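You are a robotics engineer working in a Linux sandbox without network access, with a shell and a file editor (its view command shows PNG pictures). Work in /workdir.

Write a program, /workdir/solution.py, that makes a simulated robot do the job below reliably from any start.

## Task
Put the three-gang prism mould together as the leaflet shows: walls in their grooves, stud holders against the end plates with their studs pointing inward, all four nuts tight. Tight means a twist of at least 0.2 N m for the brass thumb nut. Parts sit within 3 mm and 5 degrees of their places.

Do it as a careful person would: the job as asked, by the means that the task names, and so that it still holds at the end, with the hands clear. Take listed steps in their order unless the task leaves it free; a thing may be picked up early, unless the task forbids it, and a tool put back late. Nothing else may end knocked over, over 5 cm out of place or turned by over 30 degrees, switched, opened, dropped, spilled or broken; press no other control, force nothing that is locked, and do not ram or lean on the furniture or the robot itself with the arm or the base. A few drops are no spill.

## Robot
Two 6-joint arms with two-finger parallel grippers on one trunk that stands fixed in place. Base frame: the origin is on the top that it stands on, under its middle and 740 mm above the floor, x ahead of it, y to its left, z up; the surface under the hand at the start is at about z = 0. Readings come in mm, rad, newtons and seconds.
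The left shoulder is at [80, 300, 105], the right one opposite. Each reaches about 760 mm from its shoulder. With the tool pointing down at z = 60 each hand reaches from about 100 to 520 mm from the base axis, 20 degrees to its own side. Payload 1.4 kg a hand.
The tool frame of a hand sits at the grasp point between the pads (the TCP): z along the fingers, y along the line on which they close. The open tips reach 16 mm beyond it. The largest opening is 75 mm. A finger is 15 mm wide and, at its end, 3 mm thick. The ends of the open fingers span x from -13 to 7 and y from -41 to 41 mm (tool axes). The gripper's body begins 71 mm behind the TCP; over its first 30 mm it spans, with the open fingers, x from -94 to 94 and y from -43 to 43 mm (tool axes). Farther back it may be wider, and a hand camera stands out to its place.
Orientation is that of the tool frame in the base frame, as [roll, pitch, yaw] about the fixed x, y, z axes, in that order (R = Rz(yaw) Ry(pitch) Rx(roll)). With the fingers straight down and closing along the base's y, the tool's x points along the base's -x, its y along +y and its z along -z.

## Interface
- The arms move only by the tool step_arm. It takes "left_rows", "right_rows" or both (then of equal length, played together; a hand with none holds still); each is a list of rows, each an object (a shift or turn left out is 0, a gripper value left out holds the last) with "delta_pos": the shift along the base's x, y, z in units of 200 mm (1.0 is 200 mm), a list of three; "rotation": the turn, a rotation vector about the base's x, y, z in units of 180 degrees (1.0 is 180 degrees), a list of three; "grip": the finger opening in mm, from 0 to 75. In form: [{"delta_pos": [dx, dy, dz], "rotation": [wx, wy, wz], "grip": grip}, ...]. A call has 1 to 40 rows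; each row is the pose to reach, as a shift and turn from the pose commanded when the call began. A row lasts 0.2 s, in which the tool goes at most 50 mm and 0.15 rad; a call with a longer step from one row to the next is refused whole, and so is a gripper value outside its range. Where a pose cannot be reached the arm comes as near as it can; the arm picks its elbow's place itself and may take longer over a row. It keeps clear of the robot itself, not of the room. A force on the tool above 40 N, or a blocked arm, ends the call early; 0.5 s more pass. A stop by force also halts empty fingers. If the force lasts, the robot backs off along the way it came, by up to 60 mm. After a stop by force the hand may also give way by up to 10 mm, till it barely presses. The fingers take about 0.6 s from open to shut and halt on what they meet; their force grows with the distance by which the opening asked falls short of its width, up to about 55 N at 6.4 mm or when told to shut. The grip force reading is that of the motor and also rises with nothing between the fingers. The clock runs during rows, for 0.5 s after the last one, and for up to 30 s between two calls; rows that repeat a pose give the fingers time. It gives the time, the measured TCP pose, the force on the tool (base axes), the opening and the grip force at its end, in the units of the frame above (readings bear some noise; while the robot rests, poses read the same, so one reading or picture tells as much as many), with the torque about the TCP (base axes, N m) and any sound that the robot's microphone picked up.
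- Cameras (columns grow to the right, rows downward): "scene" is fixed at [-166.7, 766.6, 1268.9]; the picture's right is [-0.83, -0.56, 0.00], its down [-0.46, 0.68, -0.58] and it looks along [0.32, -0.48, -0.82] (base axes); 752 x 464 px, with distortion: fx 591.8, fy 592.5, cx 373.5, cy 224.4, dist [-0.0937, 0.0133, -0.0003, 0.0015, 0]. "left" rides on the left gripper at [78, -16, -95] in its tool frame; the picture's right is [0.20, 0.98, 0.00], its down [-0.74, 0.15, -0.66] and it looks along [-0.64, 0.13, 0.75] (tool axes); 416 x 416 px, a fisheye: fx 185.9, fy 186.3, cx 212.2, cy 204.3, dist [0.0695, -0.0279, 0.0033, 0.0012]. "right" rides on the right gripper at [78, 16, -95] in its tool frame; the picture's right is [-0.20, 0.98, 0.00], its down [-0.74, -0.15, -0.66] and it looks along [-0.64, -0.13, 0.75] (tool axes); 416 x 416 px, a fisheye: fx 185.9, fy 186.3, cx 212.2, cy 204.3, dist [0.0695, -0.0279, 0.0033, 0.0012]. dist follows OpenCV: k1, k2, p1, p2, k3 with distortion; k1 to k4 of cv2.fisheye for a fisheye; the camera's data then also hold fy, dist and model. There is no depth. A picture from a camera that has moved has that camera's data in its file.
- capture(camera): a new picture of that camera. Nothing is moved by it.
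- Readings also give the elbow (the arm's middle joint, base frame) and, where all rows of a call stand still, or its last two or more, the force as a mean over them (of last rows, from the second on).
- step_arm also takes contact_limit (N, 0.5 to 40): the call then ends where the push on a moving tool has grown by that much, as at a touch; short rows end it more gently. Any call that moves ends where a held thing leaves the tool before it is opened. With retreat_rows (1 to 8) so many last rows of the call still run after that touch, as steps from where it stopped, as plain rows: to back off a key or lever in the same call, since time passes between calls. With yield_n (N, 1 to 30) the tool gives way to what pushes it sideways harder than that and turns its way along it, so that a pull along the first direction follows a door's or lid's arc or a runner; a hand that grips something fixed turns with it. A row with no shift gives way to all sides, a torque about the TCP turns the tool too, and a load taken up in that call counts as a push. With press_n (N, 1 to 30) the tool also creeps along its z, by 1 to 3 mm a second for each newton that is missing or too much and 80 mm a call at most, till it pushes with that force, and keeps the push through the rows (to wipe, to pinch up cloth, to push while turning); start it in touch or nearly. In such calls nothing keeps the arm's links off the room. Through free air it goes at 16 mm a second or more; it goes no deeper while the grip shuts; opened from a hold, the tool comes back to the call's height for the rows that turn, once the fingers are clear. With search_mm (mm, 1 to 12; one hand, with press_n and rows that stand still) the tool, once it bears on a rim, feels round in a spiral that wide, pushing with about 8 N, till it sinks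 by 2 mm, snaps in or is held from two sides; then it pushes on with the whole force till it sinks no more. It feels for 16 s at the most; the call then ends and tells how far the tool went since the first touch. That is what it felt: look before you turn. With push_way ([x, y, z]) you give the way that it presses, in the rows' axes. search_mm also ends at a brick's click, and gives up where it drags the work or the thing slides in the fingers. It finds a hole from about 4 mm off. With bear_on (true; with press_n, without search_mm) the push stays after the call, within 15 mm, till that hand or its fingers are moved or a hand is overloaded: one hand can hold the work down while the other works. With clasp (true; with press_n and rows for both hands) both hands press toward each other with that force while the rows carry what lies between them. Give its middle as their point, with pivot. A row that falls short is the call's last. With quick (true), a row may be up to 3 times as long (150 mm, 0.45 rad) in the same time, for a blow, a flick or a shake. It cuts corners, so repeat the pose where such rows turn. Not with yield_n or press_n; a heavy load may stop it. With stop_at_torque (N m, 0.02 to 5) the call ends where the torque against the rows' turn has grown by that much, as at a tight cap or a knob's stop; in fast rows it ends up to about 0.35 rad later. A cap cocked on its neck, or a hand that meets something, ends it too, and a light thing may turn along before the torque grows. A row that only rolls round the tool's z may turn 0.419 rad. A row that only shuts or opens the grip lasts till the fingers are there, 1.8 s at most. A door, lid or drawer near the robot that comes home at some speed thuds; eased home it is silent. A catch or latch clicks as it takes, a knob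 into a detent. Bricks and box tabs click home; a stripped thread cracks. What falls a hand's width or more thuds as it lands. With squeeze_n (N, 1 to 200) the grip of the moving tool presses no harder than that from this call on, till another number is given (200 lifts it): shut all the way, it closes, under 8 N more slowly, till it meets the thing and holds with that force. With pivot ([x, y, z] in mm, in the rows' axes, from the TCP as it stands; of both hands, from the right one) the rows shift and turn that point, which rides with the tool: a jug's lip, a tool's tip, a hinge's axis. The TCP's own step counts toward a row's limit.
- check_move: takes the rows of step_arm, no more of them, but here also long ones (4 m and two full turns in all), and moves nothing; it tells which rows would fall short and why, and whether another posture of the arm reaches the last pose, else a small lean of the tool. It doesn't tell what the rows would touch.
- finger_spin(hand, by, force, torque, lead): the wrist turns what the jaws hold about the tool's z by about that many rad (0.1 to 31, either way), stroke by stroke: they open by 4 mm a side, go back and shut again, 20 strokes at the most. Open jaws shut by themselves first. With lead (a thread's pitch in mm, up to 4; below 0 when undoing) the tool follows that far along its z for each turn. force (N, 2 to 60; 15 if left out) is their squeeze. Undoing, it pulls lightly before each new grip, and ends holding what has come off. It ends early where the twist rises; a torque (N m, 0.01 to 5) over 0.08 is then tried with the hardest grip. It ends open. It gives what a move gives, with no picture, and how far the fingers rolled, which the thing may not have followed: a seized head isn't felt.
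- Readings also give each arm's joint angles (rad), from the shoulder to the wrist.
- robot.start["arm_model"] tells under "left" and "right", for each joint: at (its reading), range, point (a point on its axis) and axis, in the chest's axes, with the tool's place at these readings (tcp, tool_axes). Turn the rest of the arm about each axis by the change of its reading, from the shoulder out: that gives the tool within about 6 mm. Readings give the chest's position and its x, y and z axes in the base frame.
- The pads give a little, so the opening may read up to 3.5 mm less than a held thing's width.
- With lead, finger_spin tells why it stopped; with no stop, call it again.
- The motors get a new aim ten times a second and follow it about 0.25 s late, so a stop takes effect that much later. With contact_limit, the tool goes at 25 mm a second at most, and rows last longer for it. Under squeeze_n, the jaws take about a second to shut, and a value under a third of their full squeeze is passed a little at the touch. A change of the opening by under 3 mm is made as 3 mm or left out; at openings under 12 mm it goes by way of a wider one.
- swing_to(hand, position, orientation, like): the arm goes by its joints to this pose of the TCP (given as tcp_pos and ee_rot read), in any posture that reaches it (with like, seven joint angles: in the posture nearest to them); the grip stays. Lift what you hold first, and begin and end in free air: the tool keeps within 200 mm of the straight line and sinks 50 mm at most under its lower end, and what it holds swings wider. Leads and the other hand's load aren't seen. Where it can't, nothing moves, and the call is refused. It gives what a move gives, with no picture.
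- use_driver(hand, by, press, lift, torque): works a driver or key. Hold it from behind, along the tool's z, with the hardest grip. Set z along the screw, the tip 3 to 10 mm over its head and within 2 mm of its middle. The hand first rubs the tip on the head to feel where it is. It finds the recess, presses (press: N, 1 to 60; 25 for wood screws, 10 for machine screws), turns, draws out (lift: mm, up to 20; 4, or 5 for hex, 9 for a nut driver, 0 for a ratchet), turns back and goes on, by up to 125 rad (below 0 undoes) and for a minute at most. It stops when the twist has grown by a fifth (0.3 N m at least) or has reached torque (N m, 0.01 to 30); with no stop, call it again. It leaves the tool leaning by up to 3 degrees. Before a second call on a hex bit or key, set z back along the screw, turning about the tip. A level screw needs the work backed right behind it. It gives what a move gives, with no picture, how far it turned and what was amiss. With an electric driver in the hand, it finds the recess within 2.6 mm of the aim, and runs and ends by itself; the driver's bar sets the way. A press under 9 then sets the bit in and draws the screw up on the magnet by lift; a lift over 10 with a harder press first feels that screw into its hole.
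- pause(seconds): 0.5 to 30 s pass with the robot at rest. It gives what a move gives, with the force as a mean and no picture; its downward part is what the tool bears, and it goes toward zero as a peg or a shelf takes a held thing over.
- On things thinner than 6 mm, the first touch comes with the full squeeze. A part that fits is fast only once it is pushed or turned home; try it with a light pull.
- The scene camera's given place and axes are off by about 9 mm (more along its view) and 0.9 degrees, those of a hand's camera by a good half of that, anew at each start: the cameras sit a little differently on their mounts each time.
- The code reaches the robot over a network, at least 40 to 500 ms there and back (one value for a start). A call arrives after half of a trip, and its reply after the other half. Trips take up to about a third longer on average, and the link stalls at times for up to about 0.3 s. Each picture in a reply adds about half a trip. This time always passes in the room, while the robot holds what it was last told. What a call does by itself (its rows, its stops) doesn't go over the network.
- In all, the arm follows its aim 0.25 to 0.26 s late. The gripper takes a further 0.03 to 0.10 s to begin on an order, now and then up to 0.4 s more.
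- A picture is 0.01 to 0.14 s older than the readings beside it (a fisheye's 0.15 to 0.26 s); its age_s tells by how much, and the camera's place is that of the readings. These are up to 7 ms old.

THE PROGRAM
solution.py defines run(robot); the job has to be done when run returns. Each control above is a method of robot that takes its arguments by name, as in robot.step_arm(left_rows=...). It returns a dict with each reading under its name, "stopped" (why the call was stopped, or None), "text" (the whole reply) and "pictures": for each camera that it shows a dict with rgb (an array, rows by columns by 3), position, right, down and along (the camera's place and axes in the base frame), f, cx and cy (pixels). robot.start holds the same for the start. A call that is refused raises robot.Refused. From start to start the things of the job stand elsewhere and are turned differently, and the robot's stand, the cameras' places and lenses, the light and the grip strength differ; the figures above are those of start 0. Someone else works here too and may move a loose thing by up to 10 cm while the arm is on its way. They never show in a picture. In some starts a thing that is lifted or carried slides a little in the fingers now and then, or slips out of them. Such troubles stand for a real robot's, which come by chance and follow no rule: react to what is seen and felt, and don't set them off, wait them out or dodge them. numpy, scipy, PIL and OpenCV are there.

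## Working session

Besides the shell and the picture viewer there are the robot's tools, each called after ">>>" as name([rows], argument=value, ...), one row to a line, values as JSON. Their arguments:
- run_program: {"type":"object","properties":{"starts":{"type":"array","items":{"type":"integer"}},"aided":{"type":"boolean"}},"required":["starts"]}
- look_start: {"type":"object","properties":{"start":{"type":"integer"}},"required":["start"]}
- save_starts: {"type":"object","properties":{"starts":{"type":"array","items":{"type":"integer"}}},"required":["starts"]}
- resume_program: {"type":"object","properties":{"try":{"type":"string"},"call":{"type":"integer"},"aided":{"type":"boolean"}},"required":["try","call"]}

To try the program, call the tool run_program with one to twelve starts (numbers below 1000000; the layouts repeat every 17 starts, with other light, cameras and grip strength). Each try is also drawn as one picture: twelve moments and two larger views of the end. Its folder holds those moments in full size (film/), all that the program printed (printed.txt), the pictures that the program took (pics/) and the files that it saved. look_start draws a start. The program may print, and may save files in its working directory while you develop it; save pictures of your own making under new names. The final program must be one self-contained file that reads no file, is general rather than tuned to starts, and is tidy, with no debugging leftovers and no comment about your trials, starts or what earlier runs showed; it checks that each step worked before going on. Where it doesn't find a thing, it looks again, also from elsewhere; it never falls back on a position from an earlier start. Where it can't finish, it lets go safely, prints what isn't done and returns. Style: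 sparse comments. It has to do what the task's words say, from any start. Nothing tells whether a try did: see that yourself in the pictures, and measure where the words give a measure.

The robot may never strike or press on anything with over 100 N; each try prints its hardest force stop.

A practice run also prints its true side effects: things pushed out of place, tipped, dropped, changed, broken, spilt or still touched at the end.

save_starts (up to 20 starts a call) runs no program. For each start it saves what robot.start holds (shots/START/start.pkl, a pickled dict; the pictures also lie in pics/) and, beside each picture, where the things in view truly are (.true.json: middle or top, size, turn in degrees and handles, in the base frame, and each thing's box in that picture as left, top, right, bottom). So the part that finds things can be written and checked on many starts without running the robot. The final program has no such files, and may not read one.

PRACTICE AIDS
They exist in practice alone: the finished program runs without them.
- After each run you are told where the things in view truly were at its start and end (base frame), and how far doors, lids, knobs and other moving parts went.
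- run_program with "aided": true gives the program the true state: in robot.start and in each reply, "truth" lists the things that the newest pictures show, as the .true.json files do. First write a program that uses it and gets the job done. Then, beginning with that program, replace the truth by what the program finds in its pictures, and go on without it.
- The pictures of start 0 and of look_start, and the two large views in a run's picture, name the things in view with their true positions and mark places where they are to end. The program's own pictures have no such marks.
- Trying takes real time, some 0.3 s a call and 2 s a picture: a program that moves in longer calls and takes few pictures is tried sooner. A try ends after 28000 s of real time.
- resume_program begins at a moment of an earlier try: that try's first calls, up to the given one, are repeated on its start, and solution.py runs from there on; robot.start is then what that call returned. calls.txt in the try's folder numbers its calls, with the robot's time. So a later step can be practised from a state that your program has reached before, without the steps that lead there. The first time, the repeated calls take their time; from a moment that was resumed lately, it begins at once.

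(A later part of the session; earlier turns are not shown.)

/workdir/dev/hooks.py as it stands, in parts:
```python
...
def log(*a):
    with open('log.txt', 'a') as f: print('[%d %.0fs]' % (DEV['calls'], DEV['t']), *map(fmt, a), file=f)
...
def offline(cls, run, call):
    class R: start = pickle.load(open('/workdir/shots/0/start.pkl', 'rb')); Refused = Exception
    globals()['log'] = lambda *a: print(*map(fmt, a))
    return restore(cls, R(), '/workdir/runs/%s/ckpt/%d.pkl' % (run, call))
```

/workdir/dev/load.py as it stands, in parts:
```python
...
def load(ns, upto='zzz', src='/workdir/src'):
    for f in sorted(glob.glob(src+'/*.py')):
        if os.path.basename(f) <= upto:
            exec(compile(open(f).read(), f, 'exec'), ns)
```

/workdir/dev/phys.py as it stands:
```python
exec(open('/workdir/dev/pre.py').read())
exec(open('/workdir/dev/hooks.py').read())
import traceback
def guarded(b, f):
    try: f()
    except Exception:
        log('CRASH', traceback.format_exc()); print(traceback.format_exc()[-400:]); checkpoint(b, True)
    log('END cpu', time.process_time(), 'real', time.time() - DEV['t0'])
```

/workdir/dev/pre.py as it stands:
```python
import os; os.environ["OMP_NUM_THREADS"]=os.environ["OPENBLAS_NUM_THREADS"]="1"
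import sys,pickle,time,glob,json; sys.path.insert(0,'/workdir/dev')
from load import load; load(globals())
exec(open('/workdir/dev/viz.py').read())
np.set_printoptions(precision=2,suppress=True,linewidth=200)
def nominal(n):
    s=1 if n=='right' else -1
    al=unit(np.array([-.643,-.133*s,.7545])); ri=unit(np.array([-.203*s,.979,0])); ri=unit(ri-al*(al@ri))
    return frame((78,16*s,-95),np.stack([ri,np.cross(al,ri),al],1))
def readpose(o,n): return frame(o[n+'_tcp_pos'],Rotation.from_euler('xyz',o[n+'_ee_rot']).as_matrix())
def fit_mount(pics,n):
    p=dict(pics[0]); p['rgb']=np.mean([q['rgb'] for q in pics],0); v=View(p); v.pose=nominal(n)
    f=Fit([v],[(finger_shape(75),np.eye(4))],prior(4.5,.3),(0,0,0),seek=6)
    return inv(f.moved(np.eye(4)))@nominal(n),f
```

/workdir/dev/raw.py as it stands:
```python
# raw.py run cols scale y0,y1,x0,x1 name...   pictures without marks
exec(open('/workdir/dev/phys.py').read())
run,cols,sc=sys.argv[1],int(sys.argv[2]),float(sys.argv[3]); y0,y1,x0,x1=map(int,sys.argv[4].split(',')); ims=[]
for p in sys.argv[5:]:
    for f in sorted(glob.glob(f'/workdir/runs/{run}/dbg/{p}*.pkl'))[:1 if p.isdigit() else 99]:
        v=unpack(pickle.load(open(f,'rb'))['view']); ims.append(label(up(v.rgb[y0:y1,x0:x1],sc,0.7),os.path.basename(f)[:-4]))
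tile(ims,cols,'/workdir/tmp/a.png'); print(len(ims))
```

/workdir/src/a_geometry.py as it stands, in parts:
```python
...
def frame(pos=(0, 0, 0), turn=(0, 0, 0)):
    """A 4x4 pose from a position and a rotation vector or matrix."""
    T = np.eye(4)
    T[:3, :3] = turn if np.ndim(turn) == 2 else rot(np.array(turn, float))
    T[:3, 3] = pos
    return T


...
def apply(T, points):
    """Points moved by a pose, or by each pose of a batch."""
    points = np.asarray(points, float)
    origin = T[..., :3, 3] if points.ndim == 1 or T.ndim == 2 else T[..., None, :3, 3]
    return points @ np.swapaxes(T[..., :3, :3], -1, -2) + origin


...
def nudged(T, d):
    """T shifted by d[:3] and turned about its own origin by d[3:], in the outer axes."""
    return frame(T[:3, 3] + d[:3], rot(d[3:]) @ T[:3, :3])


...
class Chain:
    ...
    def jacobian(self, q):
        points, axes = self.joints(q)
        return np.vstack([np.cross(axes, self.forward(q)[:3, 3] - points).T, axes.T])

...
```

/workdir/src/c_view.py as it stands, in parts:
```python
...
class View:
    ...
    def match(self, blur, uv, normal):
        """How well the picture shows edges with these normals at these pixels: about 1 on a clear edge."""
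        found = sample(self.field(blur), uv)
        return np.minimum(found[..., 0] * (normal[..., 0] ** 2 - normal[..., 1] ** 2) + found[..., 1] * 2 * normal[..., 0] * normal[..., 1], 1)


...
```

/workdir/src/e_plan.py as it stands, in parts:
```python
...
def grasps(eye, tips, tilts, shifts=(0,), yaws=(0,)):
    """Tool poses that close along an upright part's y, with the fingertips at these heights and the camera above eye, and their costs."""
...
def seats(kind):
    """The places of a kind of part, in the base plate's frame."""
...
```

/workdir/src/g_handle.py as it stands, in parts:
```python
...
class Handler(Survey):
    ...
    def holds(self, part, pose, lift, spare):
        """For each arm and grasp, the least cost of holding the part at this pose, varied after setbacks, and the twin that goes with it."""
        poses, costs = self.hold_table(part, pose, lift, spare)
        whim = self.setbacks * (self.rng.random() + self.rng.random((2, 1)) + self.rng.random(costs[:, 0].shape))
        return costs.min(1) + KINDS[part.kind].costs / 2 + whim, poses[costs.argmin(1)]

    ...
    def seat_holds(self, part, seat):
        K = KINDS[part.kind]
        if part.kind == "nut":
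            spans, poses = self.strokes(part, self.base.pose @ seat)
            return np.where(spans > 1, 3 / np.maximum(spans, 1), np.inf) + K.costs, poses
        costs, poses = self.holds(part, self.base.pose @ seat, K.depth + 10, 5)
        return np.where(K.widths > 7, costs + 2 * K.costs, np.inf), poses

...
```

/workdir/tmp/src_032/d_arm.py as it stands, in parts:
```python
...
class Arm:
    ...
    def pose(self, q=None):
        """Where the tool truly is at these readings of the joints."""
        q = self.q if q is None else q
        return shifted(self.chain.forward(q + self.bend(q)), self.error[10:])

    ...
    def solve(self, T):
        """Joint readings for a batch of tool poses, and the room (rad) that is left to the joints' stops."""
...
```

```bash
cd /workdir; cat > tmp/t2.py <<'EOF'
exec(open('/workdir/dev/phys.py').read())
import re
def events(run):
    out=[]
    for l in open(f'/workdir/runs/{run}/log.txt'):
        m=re.match(r'\[(\d+) \d+s\] RESULT (wall|end|bar) (\d) (\d) \[(.*?)\] \[(.*?)\]',l)
        if m: out.append((int(m[1]),m[2],np.array(m[5].split(),float),np.array(m[6].split(),float)))
    return out
for run in ['033_start41','033_start46','033_start43']:
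  for call,kind,d,r in events(run):
    fs=sorted(glob.glob(f'/workdir/runs/{run}/dbg/{call:04d}_mould*.pkl'))
    if not fs: continue
    D=pickle.load(open(fs[-1],'rb')); f=D['fits'][0]
    base=f['parts'][0][1]; piv=np.array(f['pivot']); n=f['nudge']
    base=nudged(frame(piv),n)@frame(-piv)@base
    cam=D['view']['pose']
    # tool from mount: both arms
    ck=sorted(int(os.path.basename(p)[:-4]) for p in glob.glob(f'/workdir/runs/{run}/ckpt/*.pkl'))[1]
    st=pickle.load(open(f'/workdir/runs/{run}/ckpt/{ck}.pkl','rb'))
    tool=min([cam@inv(a['mount']) for a in st['arms']],key=lambda T:np.linalg.norm(T[:3,3]-piv))
    studs=apply(inv(tool)@base,[(x,y,68) for x in (-95,95) for y in (-50,50)])
    s=studs[np.argmin(np.abs(studs[:,1])+np.abs(studs[:,0]+70))]
    if kind!='end': print(run[-2:],call,kind,'dz %.1f'%d[2],'stud in tool',s.round(1))
EOF
python3 tmp/t2.py | awk 'NR%2==0' | head -90
```

```text
41 189 wall dz 8.9 stud in tool [-73.   24.9 -44.2]
41 209 wall dz 33.9 stud in tool [-80.2  30.1 -27.5]
41 217 wall dz 9.1 stud in tool [-74.3  25.1 -44.9]
41 233 wall dz 11.6 stud in tool [-73.1  24.2 -45.2]
41 241 wall dz 9.8 stud in tool [-73.9  24.3 -45.3]
41 261 wall dz 8.3 stud in tool [-73.8  24.7 -45.4]
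41 303 wall dz 9.8 stud in tool [-72.3  24.7 -44.7]
41 319 wall dz 11.5 stud in tool [-71.8  25.2 -44.9]
41 327 wall dz 10.9 stud in tool [-73.   25.2 -45.4]
41 341 wall dz 9.7 stud in tool [-72.9  25.1 -45.4]
41 357 wall dz 11.1 stud in tool [-71.9  25.7 -44.9]
41 396 wall dz 10.0 stud in tool [-73.3  24.9 -45.1]
41 410 wall dz 10.5 stud in tool [-73.8  24.7 -44.8]
41 418 wall dz 10.0 stud in tool [-74.3  25.2 -45.1]
41 432 wall dz 8.4 stud in tool [-74.2  24.7 -45.7]
41 452 wall dz 8.2 stud in tool [-74.3  25.3 -46.1]
41 531 wall dz 22.1 stud in tool [-94.2  21.9  33.9]
41 584 wall dz 0.6 stud in tool [-100.3  -25.   -10.3]
41 635 wall dz -0.5 stud in tool [-98.4  24.4 -19.7]
41 953 bar dz 19.1 stud in tool [-39.1  -0.6  36.6]
41 975 bar dz 19.2 stud in tool [-38.7  -1.9  37.5]
41 1022 bar dz 1.3 stud in tool [-51.1  -0.2  19.7]
46 222 wall dz 10.0 stud in tool [-74.7 -25.7 -45.2]
46 230 wall dz 11.5 stud in tool [-74.4 -24.5 -45. ]
46 244 wall dz 8.5 stud in tool [-74.8 -25.9 -46. ]
46 258 wall dz 9.5 stud in tool [-75.  -26.6 -46.5]
46 272 wall dz 9.9 stud in tool [-73.3 -25.8 -45.7]
46 313 wall dz 9.1 stud in tool [-71.2 -25.9 -44.6]
46 327 wall dz 8.7 stud in tool [-71.7 -26.3 -44.9]
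46 343 wall dz 9.2 stud in tool [-71.6 -25.7 -44.8]
46 363 wall dz 10.5 stud in tool [-72.8 -26.1 -45.1]
46 371 wall dz 9.0 stud in tool [-71.4 -25.4 -44.9]
46 414 wall dz 5.5 stud in tool [-73.7 -26.3 -45.4]
46 430 wall dz 8.7 stud in tool [-74.5 -25.7 -45.3]
46 444 wall dz 7.6 stud in tool [-73.2 -25.4 -45.6]
46 458 wall dz 7.2 stud in tool [-73.3 -26.3 -45.6]
46 512 wall dz -0.3 stud in tool [-79.4 -26.1 -47.9]
46 571 wall dz 0.8 stud in tool [-101.4  -25.1   -6.2]
46 923 bar dz -2.2 stud in tool [-60.1   2.3  24.6]
46 965 bar dz 18.9 stud in tool [-44.9  -1.4  30. ]
46 989 bar dz 19.4 stud in tool [-45.7  -1.7  30.6]
46 1040 bar dz 18.9 stud in tool [-45.8  -4.9  28.6]
46 1064 bar dz 19.2 stud in tool [-45.3   0.2  29.8]
46 1107 bar dz 19.2 stud in tool [-45.1  -0.6  31. ]
46 1127 bar dz 19.2 stud in tool [-44.7  -0.8  31.2]
46 1182 bar dz 19.9 stud in tool [-54.4   1.1  32. ]
46 1202 bar dz 20.0 stud in tool [-55.5  -0.1  32.4]
46 1248 bar dz 18.8 stud in tool [-38.2   0.   29.5]
46 1268 bar dz 18.9 stud in tool [-38.6   0.5  29.9]
46 1316 bar dz 19.1 stud in tool [-46.1  -0.2  30.5]
46 1338 bar dz 19.2 stud in tool [-45.3  -0.1  30.5]
46 1390 bar dz 19.8 stud in tool [-53.7   0.1  33.5]
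46 1410 bar dz 20.0 stud in tool [-53.3   0.2  33.4]
46 1484 bar dz 19.0 stud in tool [-43.5  -3.6  30.2]
46 1512 bar dz 22.4 stud in tool [-43.1  -1.6  33. ]
46 1577 bar dz 19.0 stud in tool [-45.6   0.3  31. ]
46 1601 bar dz 18.6 stud in tool [-44.5  -0.4  30.2]
46 1649 bar dz 18.9 stud in tool [-39.   -0.7  28.4]
46 1675 bar dz 19.0 stud in tool [-38.9   1.3  28.7]
46 1718 bar dz 20.3 stud in tool [-46.6  -1.2  38.7]
46 1748 bar dz 19.8 stud in tool [-45.3  -0.7  38.5]
46 1797 bar dz 19.3 stud in tool [-46.2  -0.5  31.4]
46 1827 bar dz 19.3 stud in tool [-44.5  -1.   31.2]
46 1880 bar dz 19.0 stud in tool [-39.1  -1.   27.8]
46 1902 bar dz 19.0 stud in tool [-38.5  -0.9  28.3]
43 253 wall dz -0.3 stud in tool [-99.   25.6 -19.3]
43 288 wall dz 19.7 stud in tool [-92.9 -26.7 -11.9]
43 341 wall dz -0.2 stud in tool [-99.8 -24.6  -7.5]
```

```bash
cd /workdir; grep -E "PLAN|TROUBLE|RESULT|STOPPED|LOST|MOVED" runs/033_start46/log.txt | cut -c1-170 | awk -F'[][ ]' '$2>=741 && $2<=1200'; awk -F'[][ ]' '$2>=926 && $2<=990' runs/033_start46/log.txt | grep -vE "review|weighed|route|reach" | cut -c1-150 | head -50
```

```text
[741 1371s] PLAN holder 3.35 right [ 444.69 -204.75    0.  ] [ 0.21  0.   -0.98] [461.22 -96.    10.  ] True [3.35  inf 3.86]
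[759 1392s] TROUBLE there is no room to turn a stud holder over its bay
[770 1409s] PLAN holder 5.63 right [ 259.6  -119.79    0.  ] [ 0.21  0.   -0.98] [461.22 -96.    10.  ] True [5.63  inf 6.79]
[792 1441s] RESULT holder 0 0 [-1.46 -1.16  0.53] [-0.97 -0.31 -0.56]
[804 1460s] PLAN holder 3.76 right [ 430.89 -368.23    4.19] [ 0.31  0.   -0.95] [411.23 -96.5   10.  ] True [9.5  3.76]
[831 1502s] RESULT holder 0 0 [ 2.72 -2.72 -0.35] [-1.21 -0.22  0.02]
[846 1523s] PLAN holder 5.69 left [ 313.77 -194.67    5.02] [ 0.41  0.   -0.91] [361.23 -97.01  10.  ] True [5.69]
[877 1573s] RESULT holder 0 0 [-0.79 -2.68  0.01] [-1.62  0.46  0.43]
[889 1592s] PLAN bar 8.34 right [ 362.74 -568.01    0.  ] [ 0.41  0.   -0.91] [409.54  68.99  50.  ] True [8.6  8.34 9.95 9.98]
[918 1639s] MOULD MOVED [14.99 12.27 10.24 -0.   -0.02 -0.02]
[920 1642s] MOULD MOVED [11.84  8.78  3.52  0.01  0.    0.04]
[923 1651s] MOULD MOVED [ 15.21 -17.62   2.44  -0.     0.05  -0.02]
[923 1651s] RESULT bar 0 0 [15.48 25.51 -2.18] [-2.42 -1.74 -0.29]
[926 1655s] PLAN bar 3.92 right [ 240.39 -285.22    0.  ] [ 0.21  0.   -0.98] [ 453.78 -117.57   50.  ] True [3.92]
[951 1694s] RESULT bar 0 0 [ 0.49  0.23 20.32] [ 0.31 -0.33  0.03]
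[965 1717s] RESULT bar 1 0 [ 0.59 -0.17 18.87] [-0.44 -0.81  0.53]
[979 1739s] RESULT bar 2 0 [ 2.5  -0.37 19.38] [ 0.02 -0.63  0.81]
[989 1757s] RESULT bar 3 0 [ 0.85  0.73 19.36] [-0.55 -0.87  0.58]
[990 1759s] TROUBLE the clamp bar does not go in
[999 1774s] PLAN bar 7.64 right [ 261.86 -482.49    0.  ] [ 0.21  0.   -0.98] [ 453.78 -117.57   50.  ] True [7.64]
[1024 1810s] RESULT bar 0 0 [ 0.37  0.59 19.59] [-0.21 -0.29 -0.03]
[1040 1835s] MOULD MOVED [ 7.5  -8.79 -1.74 -0.    0.   -0.  ]
[1040 1835s] RESULT bar 1 0 [ 4.08 -0.7  18.92] [ 0.4 -1.5  0.8]
[1052 1855s] RESULT bar 2 0 [-0.33 -1.33 19.19] [-0.36 -1.11  0.47]
[1064 1875s] RESULT bar 3 0 [-0.85 -0.95 19.22] [-0.58 -1.45  0.48]
[1065 1877s] TROUBLE the clamp bar does not go in
[1075 1893s] PLAN bar 8.42 right [ 259.8 -479.7    0. ] [ 0.21  0.   -0.98] [ 461.11 -126.36   50.  ] True [8.42]
[1097 1925s] RESULT bar 0 0 [ 0.17 -0.84 18.92] [-0.54 -1.02  0.68]
[1107 1942s] RESULT bar 1 0 [ 0.25 -0.91 19.17] [-0.69 -1.11  0.32]
[1117 1960s] RESULT bar 2 0 [-0.49  0.53 19.44] [-0.39 -0.67  0.26]
[1127 1977s] RESULT bar 3 0 [ 0.14 -1.17 19.23] [-0.98 -0.93  0.67]
[1128 1979s] TROUBLE the clamp bar does not go in
[1138 1996s] PLAN bar 13.96 right [ 259.75 -480.1     0.  ] [ 0.21  0.   -0.98] [ 461.11 -126.36   50.  ] True [13.96]
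[1166 2035s] RESULT bar 0 0 [ 2.72 -2.21 19.89] [-0.45 -0.91  0.69]
[1182 2059s] RESULT bar 1 0 [-1.34 -0.8  19.88] [ 0.16 -1.02  0.49]
[1192 2077s] RESULT bar 2 0 [-0.91 -0.34 19.74] [-0.96 -0.63  0.54]
[926 1655s] mould [2.46 3.17 1.61] [ 0.53 -0.92  0.08] 0.68 357.77
[926 1655s] INSPECT bar [ 0.32  1.97 -1.29] [-0.05  0.36 -0.35] 0.45 76.27
[926 1655s] CHECKPOINT 926
[926 1655s] PLAN bar 3.92 right [ 240.39 -285.22    0.  ] [ 0.21  0.   -0.98] [ 453.78 -117.57   50.  ] True [3.92]
[929 1661s] sight bar [-0.    0.    1.57] [-0.47 -0.2   0.01] 0.99 112.76
[931 1662s] sight bar [0.3  0.35 0.43] [-0.17 -0.1   0.19] 0.95 103.28
[933 1664s] sight bar [0.23 0.39 0.13] [ 0.03 -0.07 -0.08] 0.94 108.03
[933 1664s] before closing [ 2.14 -0.52  1.24]
[934 1666s] closed 29.60 58.00
[936 1668s] held [ 0.07  0.23  0.32  0.09 -0.17  0.33] 0.95 87.78 at [ 3.38 -0.   18.32]
[938 1673s] held [ 0.24  0.2   0.2   0.2  -0.21  0.39] 0.93 87.87 at [ 3.39  0.22 18.65]
[938 1673s] mould [ 7.31 -0.62 -1.14] [-0.06 -0.39  0.1 ] 0.76 496.34
[938 1673s] OFFSET [ 1.57 11.86  0.74] [1.13 0.29 0.03] [-5.5 -2.5 -5.4]
[940 1675s] held [ 0.04 -0.08  0.12  0.07 -0.13 -0.04] 0.97 87.93 at [ 3.56  0.16 18.53]
[940 1675s] mould [ 1.06 -2.91  0.11] [ 0.15  0.37 -0.16] 0.71 453.57
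[940 1675s] OFFSET [ 0.81  3.46 23.05] [0.36 0.5  0.19] [-0.4  0.3 -3.7]
[942 1678s] held [ 0.03 -0.13  0.14 -0.04 -0.    0.04] 0.94 87.86 at [ 3.56  0.06 18.66]
[942 1678s] mould [-0.28 -0.63 -0.02] [ 0.07  0.18 -0.02] 0.73 469.06
[942 1678s] OFFSET [ 0.99  0.01 26.4 ] [-0.39 -0.   -0.21] [ 0.1  1.1 -2.1]
[944 1680s] held [-0.   -0.01 -0.05  0.08  0.01  0.03] 0.95 87.82 at [ 3.59  0.05 18.67]
[944 1680s] mould [ 0.34  0.51 -0.18] [-0.01  0.11  0.08] 0.70 445.59
[944 1680s] OFFSET [-1.19 -0.45 18.89] [ 0.17  0.15 -0.03] [-0.8  1.1 -2.7]
[946 1683s] held [ 0.02 -0.04  0.03  0.08 -0.07 -0.04] 0.98 87.89 at [ 3.56  0.13 18.48]
[946 1683s] mould [ 0.13 -0.6  -0.31] [0.08 0.16 0.08] 0.71 419.11
[946 1683s] OFFSET [ 1.42  0.49 18.93] [-0.06  0.13  0.17] [ 0.   1.  -0.7]
[948 1685s] held [ 0.   -0.03 -0.05  0.1  -0.    0.  ] 0.97 87.82 at [ 3.56  0.09 18.57]
[948 1685s] mould [-0.03  0.12  0.12] [ 0.03 -0.05 -0.11] 0.70 416.43
[948 1685s] OFFSET [ 1.62 -0.05 19.64] [0.21 0.17 0.29] [-1.4  0.3 -3.8]
[951 1694s] held [ 0.01 -0.02 -0.03  0.06 -0.01 -0.03] 0.96 87.85 at [ 3.56  0.1  18.48]
[951 1694s] mould [-0.26  1.09 -1.47] [ 0.59 -0.38  0.66] 0.71 456.46
[951 1694s] OFFSET [ 0.49  0.23 20.32] [ 0.31 -0.33  0.03] [ 0.6  1.2 -0.2]
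[951 1694s] RESULT bar 0 0 [ 0.49  0.23 20.32] [ 0.31 -0.33  0.03]
[954 1698s] held [-0.01  0.03 -0.11  0.08  0.07  0.03] 0.93 87.80 at [ 3.56  0.12 18.51]
[954 1698s] mould [ 6.73 -1.49 -0.51] [-0.42 -0.15 -0.31] 0.73 457.94
[954 1698s] OFFSET [ 1.33  6.24 -3.01] [ 0.53 -0.31  0.26] [ 3.8  0.2 -2.7]
[956 1700s] held [-0.02 -0.01  0.01 -0.02  0.04  0.02] 0.94 87.78 at [ 3.58  0.16 18.42]
[956 1700s] mould [ 0.93 -1.39 -0.12] [ 0.16 -0.02  0.05] 0.69 482.62
[956 1700s] OFFSET [-1.59  3.   28.48] [ 0.73  0.45 -0.4 ] [-0.1  0.4 -2.4]
[958 1703s] held [ 0.   -0.01  0.    0.07 -0.03 -0.04] 0.94 87.84 at [ 3.57  0.16 18.43]
[958 1703s] mould [ 0.33  0.07 -0.45] [0.15 0.31 0.03] 0.73 434.61
[958 1703s] OFFSET [ 0.97  1.29 18.7 ] [-0.11  0.24  0.32] [-1.1 -0.2 -1.8]
[960 1705s] held [ 0.02 -0.06  0.08  0.05 -0.09 -0.06] 0.96 87.86 at [ 3.57  0.13 18.43]
[960 1705s] mould [-0.   -0.89 -0.11] [0.18 0.13 0.1 ] 0.70 427.86
[960 1705s] OFFSET [ 1.05  0.6  18.79] [-0.07  0.2   0.35] [ 0.5  1.2 -1.1]
[962 1708s] held [-0.   -0.04  0.04  0.06 -0.03 -0.03] 0.97 87.79 at [ 3.56  0.08 18.5 ]
[962 1708s] mould [ 0.28 -0.1   0.21] [0.08 0.07 0.11] 0.72 454.19
[962 1708s] OFFSET [ 0.67 -0.47 20.06] [-0.08  0.04  0.23] [-0.4  0.1 -2.3]
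[965 1717s] held [ 0.02 -0.1   0.11  0.07 -0.11 -0.04] 0.96 87.25 at [ 3.56  0.1  18.46]
[965 1717s] mould [-0.28 -0.26 -0.49] [-0.06  0.07  0.08] 0.71 439.71
[965 1717s] OFFSET [ 0.59 -0.17 18.87] [-0.44 -0.81  0.53] [-0.7 -0.1 -1. ]
```

```bash
cd /workdir; ls runs/033_start46/dbg | grep jpg | awk -F_ '$1>=926 && $1<=970' | tr '\n' ' '; cat dev/sheet.py
```

```text
0926_inspect.jpg 0926_mould.jpg 0929_sight_bar.jpg 0931_sight_bar.jpg 0933_sight_bar.jpg 0936_held_bar.jpg 0938_held_bar.jpg 0938_mould.jpg 0940_held_bar.jpg 0940_mould.jpg 0942_held_bar.jpg 0942_mould.jpg 0944_held_bar.jpg 0944_mould.jpg 0946_held_bar.jpg 0946_mould.jpg 0948_held_bar.jpg 0948_mould.jpg 0951_held_bar.jpg 0951_mould.jpg 0954_held_bar.jpg 0954_mould.jpg 0956_held_bar.jpg 0956_mould.jpg 0958_held_bar.jpg 0958_mould.jpg 0960_held_bar.jpg 0960_mould.jpg 0962_held_bar.jpg 0962_mould.jpg 0965_held_bar.jpg 0965_mould.jpg 0968_held_bar.jpg 0968_mould.jpg 0970_held_bar.jpg 0970_mould.jpg import sys,glob,cv2,numpy as np
# usage: sheet.py run cols scale pattern...   (crop with CROP=y0,y1,x0,x1)
import os
run,cols,sc=sys.argv[1],int(sys.argv[2]),float(sys.argv[3]); fs=[]
for p in sys.argv[4:]: fs+=sorted(glob.glob(f'/workdir/runs/{run}/dbg/{p}*.jpg'))
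y0,y1,x0,x1=map(int,os.environ.get('CROP','0,600,0,832').split(','))
ims=[]
for f in fs:
    im=cv2.imread(f); t=im[:18,:420].copy(); im=im[y0:y1,x0:x1].copy(); im[:18,:min(420,im.shape[1])]=t[:,:im.shape[1]]; ims.append(cv2.resize(im,None,fx=sc,fy=sc,interpolation=cv2.INTER_AREA if sc<1 else cv2.INTER_CUBIC))
h=max(i.shape[0] for i in ims); w=max(i.shape[1] for i in ims)
W=np.zeros((h*((len(ims)+cols-1)//cols),w*min(cols,len(ims)),3),np.uint8)
for k,i in enumerate(ims): W[k//cols*h:k//cols*h+i.shape[0],k%cols*w:k%cols*w+i.shape[1]]=i
cv2.imwrite('/workdir/tmp/a.png',W); print(len(ims))
```

```bash
cd /workdir; awk -F'[][ ]' '$2>=900 && $2<=926' runs/033_start46/log.txt | grep -vE "review|weighed|route|reach" | cut -c1-150 | head -50; python3 dev/raw.py 033_start46 4 1.1 0,330,0,416 0889 0901 0903 0908 0912 0916 0918 0920 0923 0926 0946 0951
```

```text
[903 1615s] sight bar [ 3.    0.02 -0.64] [0.05 0.2  0.38] 0.91 109.54
[903 1615s] before closing [ 4.09 -0.84  0.2 ]
[904 1616s] closed 29.40 58.20
[906 1619s] held [-0.24  0.3   0.11  0.07 -0.05  0.06] 0.85 91.51 at [ 2.29 -0.   20.7 ]
[910 1629s] held [ 0.04  0.32  0.08  0.07 -0.17  0.08] 0.87 91.90 at [ 2.03  0.27 20.8 ]
[910 1629s] mould [3.04 4.   2.04] [-0.01  0.    0.03] 0.89 421.29
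[910 1629s] OFFSET [ -5.39   4.73 -10.23] [ 0.38  0.91 -0.1 ] [-2.1 -2.7 -4.4]
[912 1631s] held [ 0.04  0.02 -0.02  0.1  -0.   -0.02] 0.83 91.91 at [ 2.28  0.3  20.78]
[912 1631s] mould [ 1.67 -0.02  0.6 ] [ 0.06 -0.   -0.01] 0.90 408.27
[912 1631s] OFFSET [ 7.85 -5.46 23.76] [-1.27 -1.26 -0.16] [ 0.8  1.  -2.9]
[914 1634s] held [ 2.35  0.2  -1.63 -0.08  0.01  0.04] 0.85 89.21 at [ 2.32  0.29 20.76]
[914 1634s] mould [0.74 1.1  0.71] [ 0.11  0.02 -0.02] 0.93 412.08
[914 1634s] OFFSET [-0.13  3.75 15.03] [0.58 0.27 0.08] [ 1.4  2.  -3. ]
[916 1636s] held [-0.6  -0.28  0.7   0.23  2.29  0.08] 0.83 95.31 at [ 4.63  0.53 19.15]
[916 1636s] mould [-3.22 -1.43 -1.83] [ 0.05  0.38 -0.17] 0.81 383.52
[916 1636s] OFFSET [ 10.05 -18.31  18.38] [-0.06 -1.67  0.21] [ 2.3  2.3 -0.9]
[918 1639s] held [-0.59 -0.12  0.09  0.3   1.84  0.23] 0.84 95.08 at [ 2.51 -0.06 21.37]
[918 1639s] mould [ 0.83 -0.36  0.65] [-0.55 -0.03  0.41] 0.44 428.14
[918 1639s] mould [11.86  8.99  8.27] [-0.34 -1.65 -0.72] 0.62 427.54
[918 1639s] MOULD MOVED [14.99 12.27 10.24 -0.   -0.02 -0.02]
[918 1639s] OFFSET [-3.94 10.92 28.4 ] [-0.35 -1.73  0.89] [-9.4 -9.3 -5.8]
[920 1642s] held [-0.63 -0.21  0.21  0.23  1.9   0.31] 0.88 95.06 at [ 2.36  0.08 20.79]
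[920 1642s] mould [ 0.38 -0.23 -0.32] [ 0.17  0.04 -0.49] 0.36 365.10
[920 1642s] mould [ 9.66  7.79 -5.67] [0.52 1.37 2.35] 0.54 387.60
[920 1642s] MOULD MOVED [11.84  8.78  3.52  0.01  0.    0.04]
[920 1642s] OFFSET [-9.1   9.69  5.21] [-0.25  1.24 -2.62] [ 2.7  2.1 -3.3]
[923 1651s] held [-1.44 -0.   -0.39  0.36  4.12  0.25] 0.81 97.68 at [ 2.33  0.02 20.91]
[923 1651s] mould [ 1.12 -0.81  3.47] [-0.53 -0.72 -0.66] 0.49 337.35
[923 1651s] mould [ 20.26 -16.71  -1.25] [-0.5   2.56 -1.29] 0.74 332.57
[923 1651s] MOULD MOVED [ 15.21 -17.62   2.44  -0.     0.05  -0.02]
[923 1651s] OFFSET [15.48 25.51 -2.18] [-2.42 -1.74 -0.29] [0.5 1.3 1.2]
[923 1651s] RESULT bar 0 0 [15.48 25.51 -2.18] [-2.42 -1.74 -0.29]
[926 1655s] mould [2.46 3.17 1.61] [ 0.53 -0.92  0.08] 0.68 357.77
[926 1655s] INSPECT bar [ 0.32  1.97 -1.29] [-0.05  0.36 -0.35] 0.45 76.27
[926 1655s] CHECKPOINT 926
[926 1655s] PLAN bar 3.92 right [ 240.39 -285.22    0.  ] [ 0.21  0.   -0.98] [ 453.78 -117.57   50.  ] True [3.92]
10
```

View /workdir/tmp/a.png

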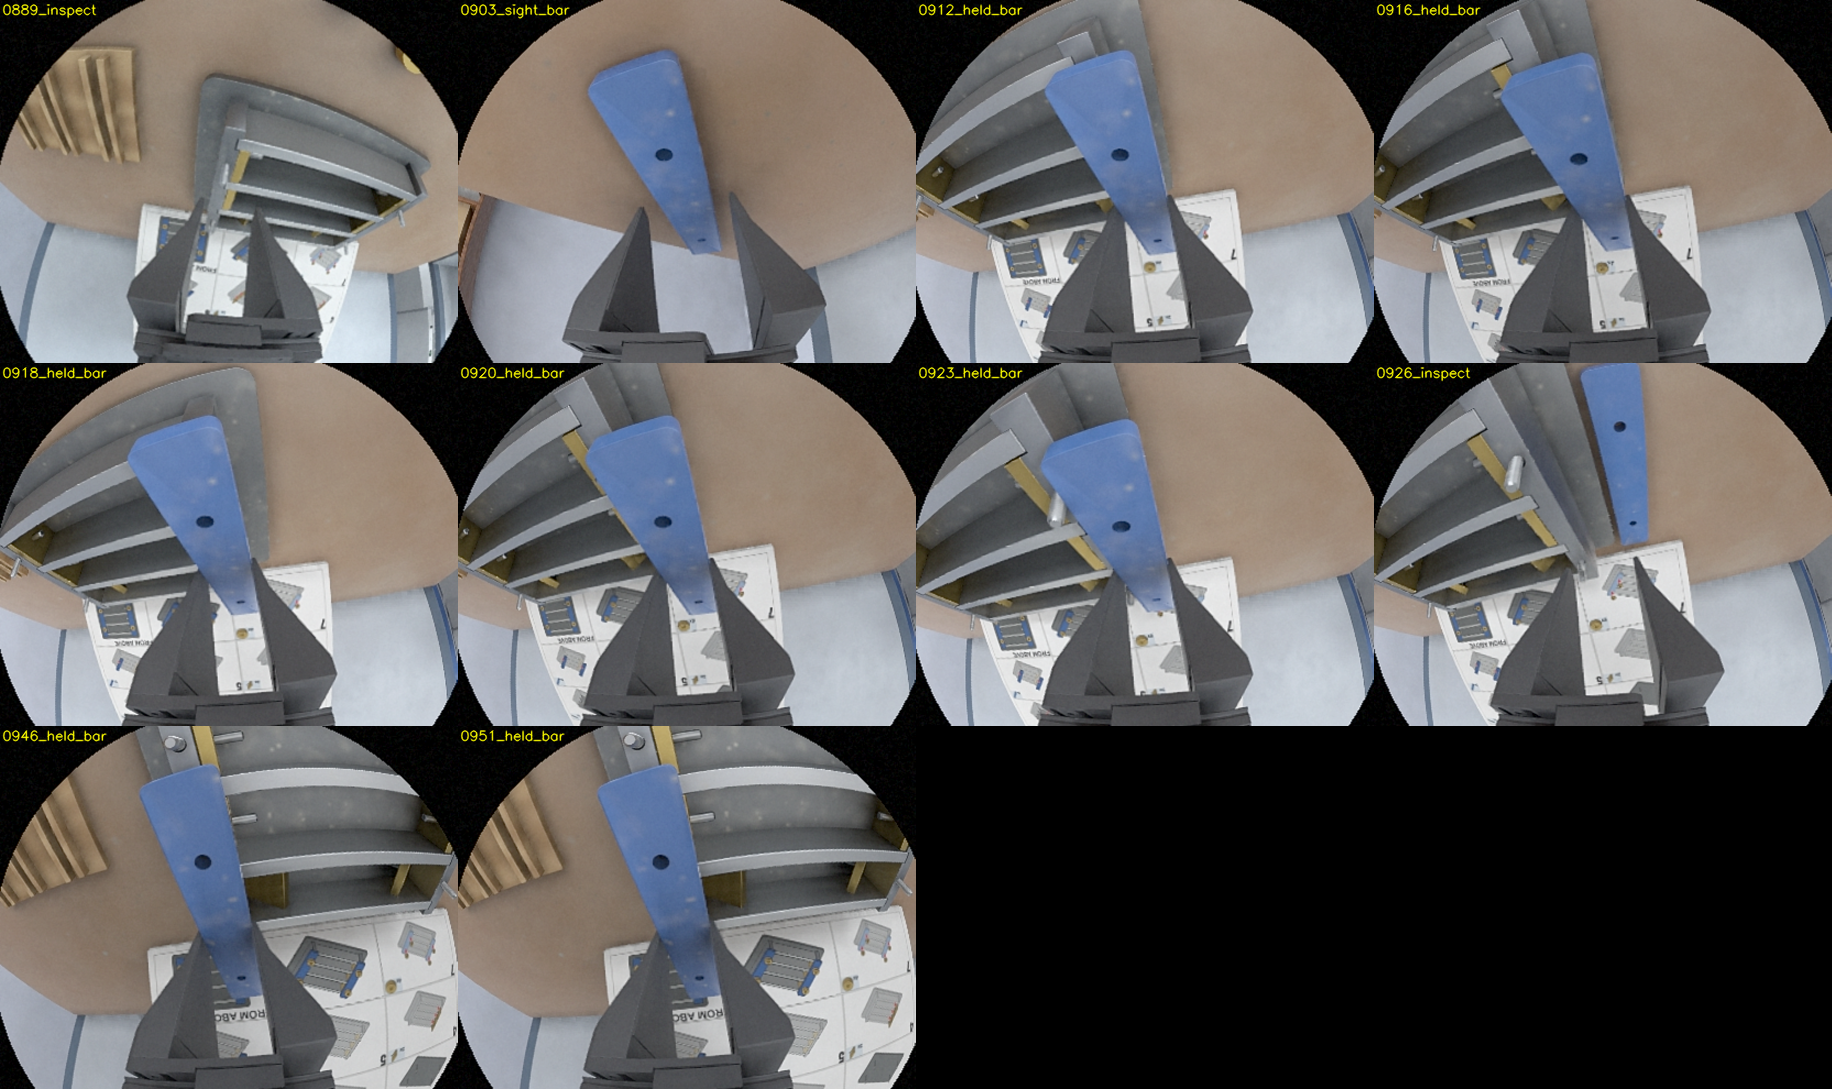

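```bash
cd /workdir; sed -n 905,924p runs/033_start46/calls.txt | cut -c1-260; grep -E "TEXT" runs/033_start46/log.txt | cut -c1-200 | awk -F'[][ ]' '$2>=889 && $2<=930'; cat > tmp/t1.py <<'EOF'
exec(open('/workdir/dev/phys.py').read())
b=offline(Job,'033_start46',889)
K=KINDS['bar']; seat=seats('bar')[0]
part=[p for p in b.parts if p.kind=='bar'][0]
there,goals=b.seat_holds(part,seat)
print(b.arms[1].chain.range, b.arms[1].chain.straight)
for a in (0,1):
    for g in np.argsort(there[a])[:5]:
        if not np.isfinite(there[a,g]): continue
        T=goals[a,g]@K.grasps[g]; arm=b.arms[a]
        q,room=arm.solve(T)
        print(arm.name,g,there[a,g].round(2),'z',T[:3,2].round(2),'q',q.round(2),room.round(2),'sv',np.linalg.svd(np.diag([1,1,1,200,200,200])@arm.chain.jacobian(q))[1].round())
for p in b.parts:
    if p.kind=='bar': print(p.pose[:3,3], [h.min(1) for h in b.holds(p,p.pose,45,8)[:1]])
EOF
python3 tmp/t1.py
```

```text
905 1618.7 s step_arm
906 1618.9 s capture
907 1621.2 s step_arm
908 1626.9 s step_arm
909 1628.7 s step_arm
910 1628.8 s capture
911 1631.4 s step_arm
912 1631.5 s capture
913 1633.8 s step_arm
914 1633.9 s capture
915 1636.4 s step_arm
916 1636.5 s capture
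917 1638.9 s step_arm
918 1639.0 s capture
919 1641.6 s step_arm
920 1641.7 s capture
921 1650.5 s step_arm
922 1651.4 s swing_to
923 1651.5 s capture
924 1653.4 s step_arm
[[-2.58  3.02]
 [-1.54  2.06]
 [ 0.03  3.05]
 [-1.54  1.54]
 [ 0.03  3.11]
 [-2.06  2.06]] 0.2399742230986912
left 9 1.37 z [ 0.1   0.   -0.99] q [0.6  0.62 1.21 1.19 1.66 0.55] 0.34 sv [605. 498. 304. 229. 151.  60.]
left 6 1.88 z [ 0.21  0.   -0.98] q [0.62 0.52 1.35 1.06 1.72 0.57] 0.48 sv [624. 500. 294. 226. 146.  65.]
left 12 1.93 z [ 0.  0. -1.] q [0.57 0.72 1.05 1.33 1.61 0.53] 0.2 sv [585. 495. 313. 233. 156.  53.]
left 3 2.93 z [ 0.31  0.   -0.95] q [0.65 0.44 1.48 0.92 1.79 0.58] 0.61 sv [641. 502. 284. 221. 141.  70.]
left 10 3.83 z [ 0.1   0.   -0.99] q [0.61 0.59 1.26 1.17 1.66 0.56] 0.36 sv [603. 493. 302. 230. 150.  62.]
right 0 6.24 z [ 0.41  0.   -0.91] q [0.83 0.9  0.75 1.3  1.87 0.75] 0.24 sv [650. 562. 310. 217. 152.  33.]
right 1 7.73 z [ 0.41  0.   -0.91] q [0.84 0.86 0.82 1.27 1.87 0.77] 0.27 sv [648. 557. 310. 217. 151.  37.]
[ 240.39 -285.22    0.  ] [array([ inf, 1.55])]
[ 362.74 -568.01    0.  ] [array([ inf, 1.66])]
```

```bash
cd /workdir; grep -E "PLAN|TROUBLE|RESULT|STOPPED|LOST|MOVED" runs/033_start43/log.txt | cut -c1-170 | head -32; awk -F'[][ ]' '$2>=372 && $2<=420' runs/033_start43/log.txt | grep -vE "review|weighed|CHECK" | cut -c1-150 | head -50
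```

```text
[107 319s] PLAN end 1.31 left [349.01 404.57   0.  ] [ 0.  0. -1.] [304.72  57.46  10.  ] True [1.31 2.05]
[135 373s] RESULT end 0 0 [ 0.05 -0.67  0.  ] [-0.12  0.06  0.08]
[138 377s] PLAN end 6.44 left [156.71 452.78   0.  ] [ 0.1   0.   -0.99] [317.23  -6.33  10.  ] False [10.09  6.44]
[160 419s] PLAN end 1.38 right [320.21  -8.03  10.  ] [ 0.1   0.   -0.99] [ 341.29 -128.99   10.  ] True [1.38]
[182 462s] RESULT end 0 0 [-0.43 -0.46  0.84] [-0.7  -0.25  0.01]
[185 466s] PLAN wall 2.22 left [332.73 262.3    0.  ] [ 0.21  0.   -0.98] [396.6  -21.33  10.  ] True [ 2.22  2.26  2.33 19.14]
[207 510s] RESULT wall 0 0 [-1.82  0.34  1.32] [-0.01  1.56 -0.46]
[210 514s] PLAN wall 1.61 left [222.81 223.27   0.  ] [ 0.1   0.   -0.99] [347.54 -30.95  10.  ] True [ 1.61  1.67 19.08]
[222 533s] STOPPED stopped in row 4 (left hand): the held thing left the tool; the commanded pose is now the measured one
[223 534s] TROUBLE stopped in row 4 (left hand): the held thing left the tool; the commanded pose is now the measured one
[223 534s] LOST wall [227.8  219.03  99.8 ]
[226 538s] PLAN wall 5.71 left [438.38 242.43   0.  ] [ 0.1   0.   -0.99] [347.54 -30.95  10.  ] True [ 5.71  6.1  20.72]
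[253 588s] RESULT wall 0 0 [-0.28  0.46 -0.35] [ 0.16  0.26 -0.24]
[256 592s] PLAN wall 1.39 left [227.84 219.85   0.  ] [ 0.1   0.   -0.99] [298.47 -40.58  10.  ] True [ 1.39 17.45]
[284 641s] RESULT wall 0 0 [-4.   -1.66 23.81] [0.66 9.52 0.78]
[288 654s] RESULT wall 0 1 [-7.9  -1.41 19.72] [-0.56 10.9   0.85]
[293 661s] RESULT wall 0 2 [-81.76 -39.91  37.62] [-10.71  22.56   2.39]
[306 689s] TROUBLE the wall cannot be set in as it is held
[317 717s] PLAN wall 4.56 left [291.2  451.01   0.  ] [ 0.21  0.   -0.98] [298.47 -40.58  10.  ] True [ 4.56 19.74]
[341 764s] RESULT wall 0 0 [-0.58  0.34 -0.25] [ 0.49  0.72 -0.21]
[344 769s] PLAN wall 7.93 left [141.21 207.83   0.  ] [-0.5   0.   -0.87] [320. 390.   0.] False [17.12  7.93]
[358 791s] TROUBLE there is no free way for the left hand
[359 795s] TROUBLE there is no free way for the left hand
[360 796s] TROUBLE there is no free way for the left hand
[361 798s] TROUBLE there is no free way for the left hand
[362 800s] TROUBLE there is no free way for the left hand
[363 802s] TROUBLE there is no free way for the left hand
[364 804s] TROUBLE there is no free way for the left hand
[365 806s] TROUBLE there is no free way for the left hand
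[366 808s] TROUBLE there is no free way for the left hand
[367 810s] TROUBLE there is no free way for the left hand
[368 811s] TROUBLE there is no free way for the left hand
[372 819s]   reach [-1.35  3.59  2.05  0.85  0.26  0.01]
[372 819s] route left 4 -8.51
[372 819s] TROUBLE there is no free way for the left hand
[373 820s]   reach [-1.29  3.82  2.45  0.93  0.29 -0.15]
[373 820s] route left 4 -4.69
[376 832s] held [ 0.16  0.36 -0.18  0.13 -0.27 -0.21] 0.99 42.52 at [-10.55  -0.01  25.96]
[378 836s]   reach [ 0.28 -0.66  1.3   0.03 -0.04 -0.07]
[380 840s] set down [ 6.23  2.32 -3.02  0.39 -1.23 -0.08]
[382 843s]   reach [ 1.23  1.06 -0.31  0.02 -0.15  0.09]
[382 843s] PLAN wall 40.60 left [326.23 242.32   0.  ] [-0.31  0.   -0.95] [200.  90.   0.] False [43.32 40.6 ]
[383 846s] route left 2 1.50
[385 848s] sight wall [ 0.01 -0.02  3.28] [ 0.02  0.02 -0.  ] 1.00 71.14
[386 850s]   reach [ 0.03  0.98  0.76 -0.08 -0.04  0.22]
[387 850s] sight wall [0.38 0.34 0.43] [ 0.01  0.01 -0.06] 1.00 67.58
[390 856s]   reach [-2.51 -0.94 -1.26 -0.04  0.33 -0.04]
[391 856s] sight wall [ 0.6   0.91 -1.45] [ 0.03 -0.1   0.17] 0.94 60.74
[391 856s] before closing [-1.88 -0.03 -2.71]
[394 860s]   reach [ 1.5   0.88  2.14  0.05 -0.59  0.02]
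[395 860s] sight wall [-0.34 -0.75 -0.58] [ 0.01 -0.11 -0.08] 0.96 59.18
[395 860s] before closing [1.12 0.12 1.56]
[396 863s] closed 9.90 53.90
[397 865s]   reach [ 1.31  0.29  0.3   0.12 -0.27 -0.04]
[398 865s] held [-0.05  0.2   0.13  0.14 -0.12 -0.02] 0.99 34.66 at [-23.8   -0.    21.31]
[398 865s] route left 4 3.99
[402 874s] held [ 0.34  0.15  1.62  0.07 -0.24  0.11] 0.99 34.78 at [-23.89   0.15  21.39]
[404 877s]   reach [ 3.08 -0.47  0.05 -0.04 -0.73  0.12]
[406 881s] set down [ 0.38 -2.31 -0.73 -0.38 -0.06 -0.19]
[408 885s]   reach [ 0.04 -0.38  1.05 -0.08 -0.06 -0.03]
[409 886s]   reach [ 0.21  0.05 -0.11  0.05  0.02  0.01]
[409 886s] route left 2 3.29
[410 890s] route right 2 11.40
[411 891s] END cpu 114.52 real 1321.72
```

```bash
cd /workdir; for s in 42 48 49; do grep -B6 -A3 "refused a move" runs/033_start$s/log.txt | grep -vE "review|weighed|CHECK" | cut -c1-190 | head -22; echo; done
```

```text
[1321 2604s] TEXT stops so far: 1, the hardest at 40 N
[1321 2604s] route right 2 12.00
[1322 2607s] TEXT stops so far: 1, the hardest at 40 N
[1323 2607s] explore 18.45 122.16
[1323 2607s] route right 2 12.00
[1324 2613s] TEXT right hand out of reach, approached as far as the arm can: row 21 (row 21: the arm would meet the other arm; short by 7.0 mm and 0.017 rad) | stops so far: 1, the hardest a
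[1324 2613s] TROUBLE the right arm refused a move (it found no way there; nothing moved)
[1325 2614s] TEXT stops so far: 1, the hardest at 40 N
[1325 2614s]   reach [-0.   -0.26  5.09  0.04 -0.04 -0.02]

[708 1393s] bench -3.00 684 540 372
[708 1393s] route left 2 12.00
[710 1401s] explore 4.25 26.53
[710 1401s] bench -3.00 684 540 372
[710 1401s] route left 2 12.00
[711 1407s] TEXT left hand out of reach, approached as far as the arm can: row 22 (row 22: the arm would meet the other arm; short by 4.0 mm and 0.0 rad)
[711 1407s] TROUBLE the left arm refused a move (it found no way there; nothing moved)
[712 1409s]   reach [-0.51  0.56  4.77 -0.35 -0.14  0.07]
[712 1409s] bench -2.00 624 516 360

[133 326s] held [-0.25  0.04 -0.1  -0.02 -0.53  0.11] 0.94 87.76 at [-6.26 -0.01 27.74]
[134 329s] TEXT left hand out of reach, approached as far as the arm can: row 2 (row 2: the arm would meet the other arm; short by 11.0 mm and 0.017 rad)
[136 331s] TEXT left hand out of reach, approached as far as the arm can: row 2 (row 2: the arm would meet the other arm; short by 11.0 mm and 0.017 rad)
[137 332s]   reach [-15.25   4.99 -60.29   2.83  -0.84  -3.45]
[138 335s] TROUBLE the left arm refused a move (it found no way there; nothing moved)
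[139 338s]   reach [ -5.06   7.87 -14.3    2.67   1.66   0.12]
[139 338s] route left 4 -3.07
[140 340s] TEXT left hand out of reach, approached as far as the arm can: row 3 (row 3: the arm would meet the other arm; short by 11.0 mm and 0.017 rad)
[140 340s] TROUBLE the left arm refused a move (it found no way there; nothing moved)
[141 342s]   reach [0.01 0.07 4.93 0.02 0.   0.  ]
[141 342s] route left 4 1.50
```

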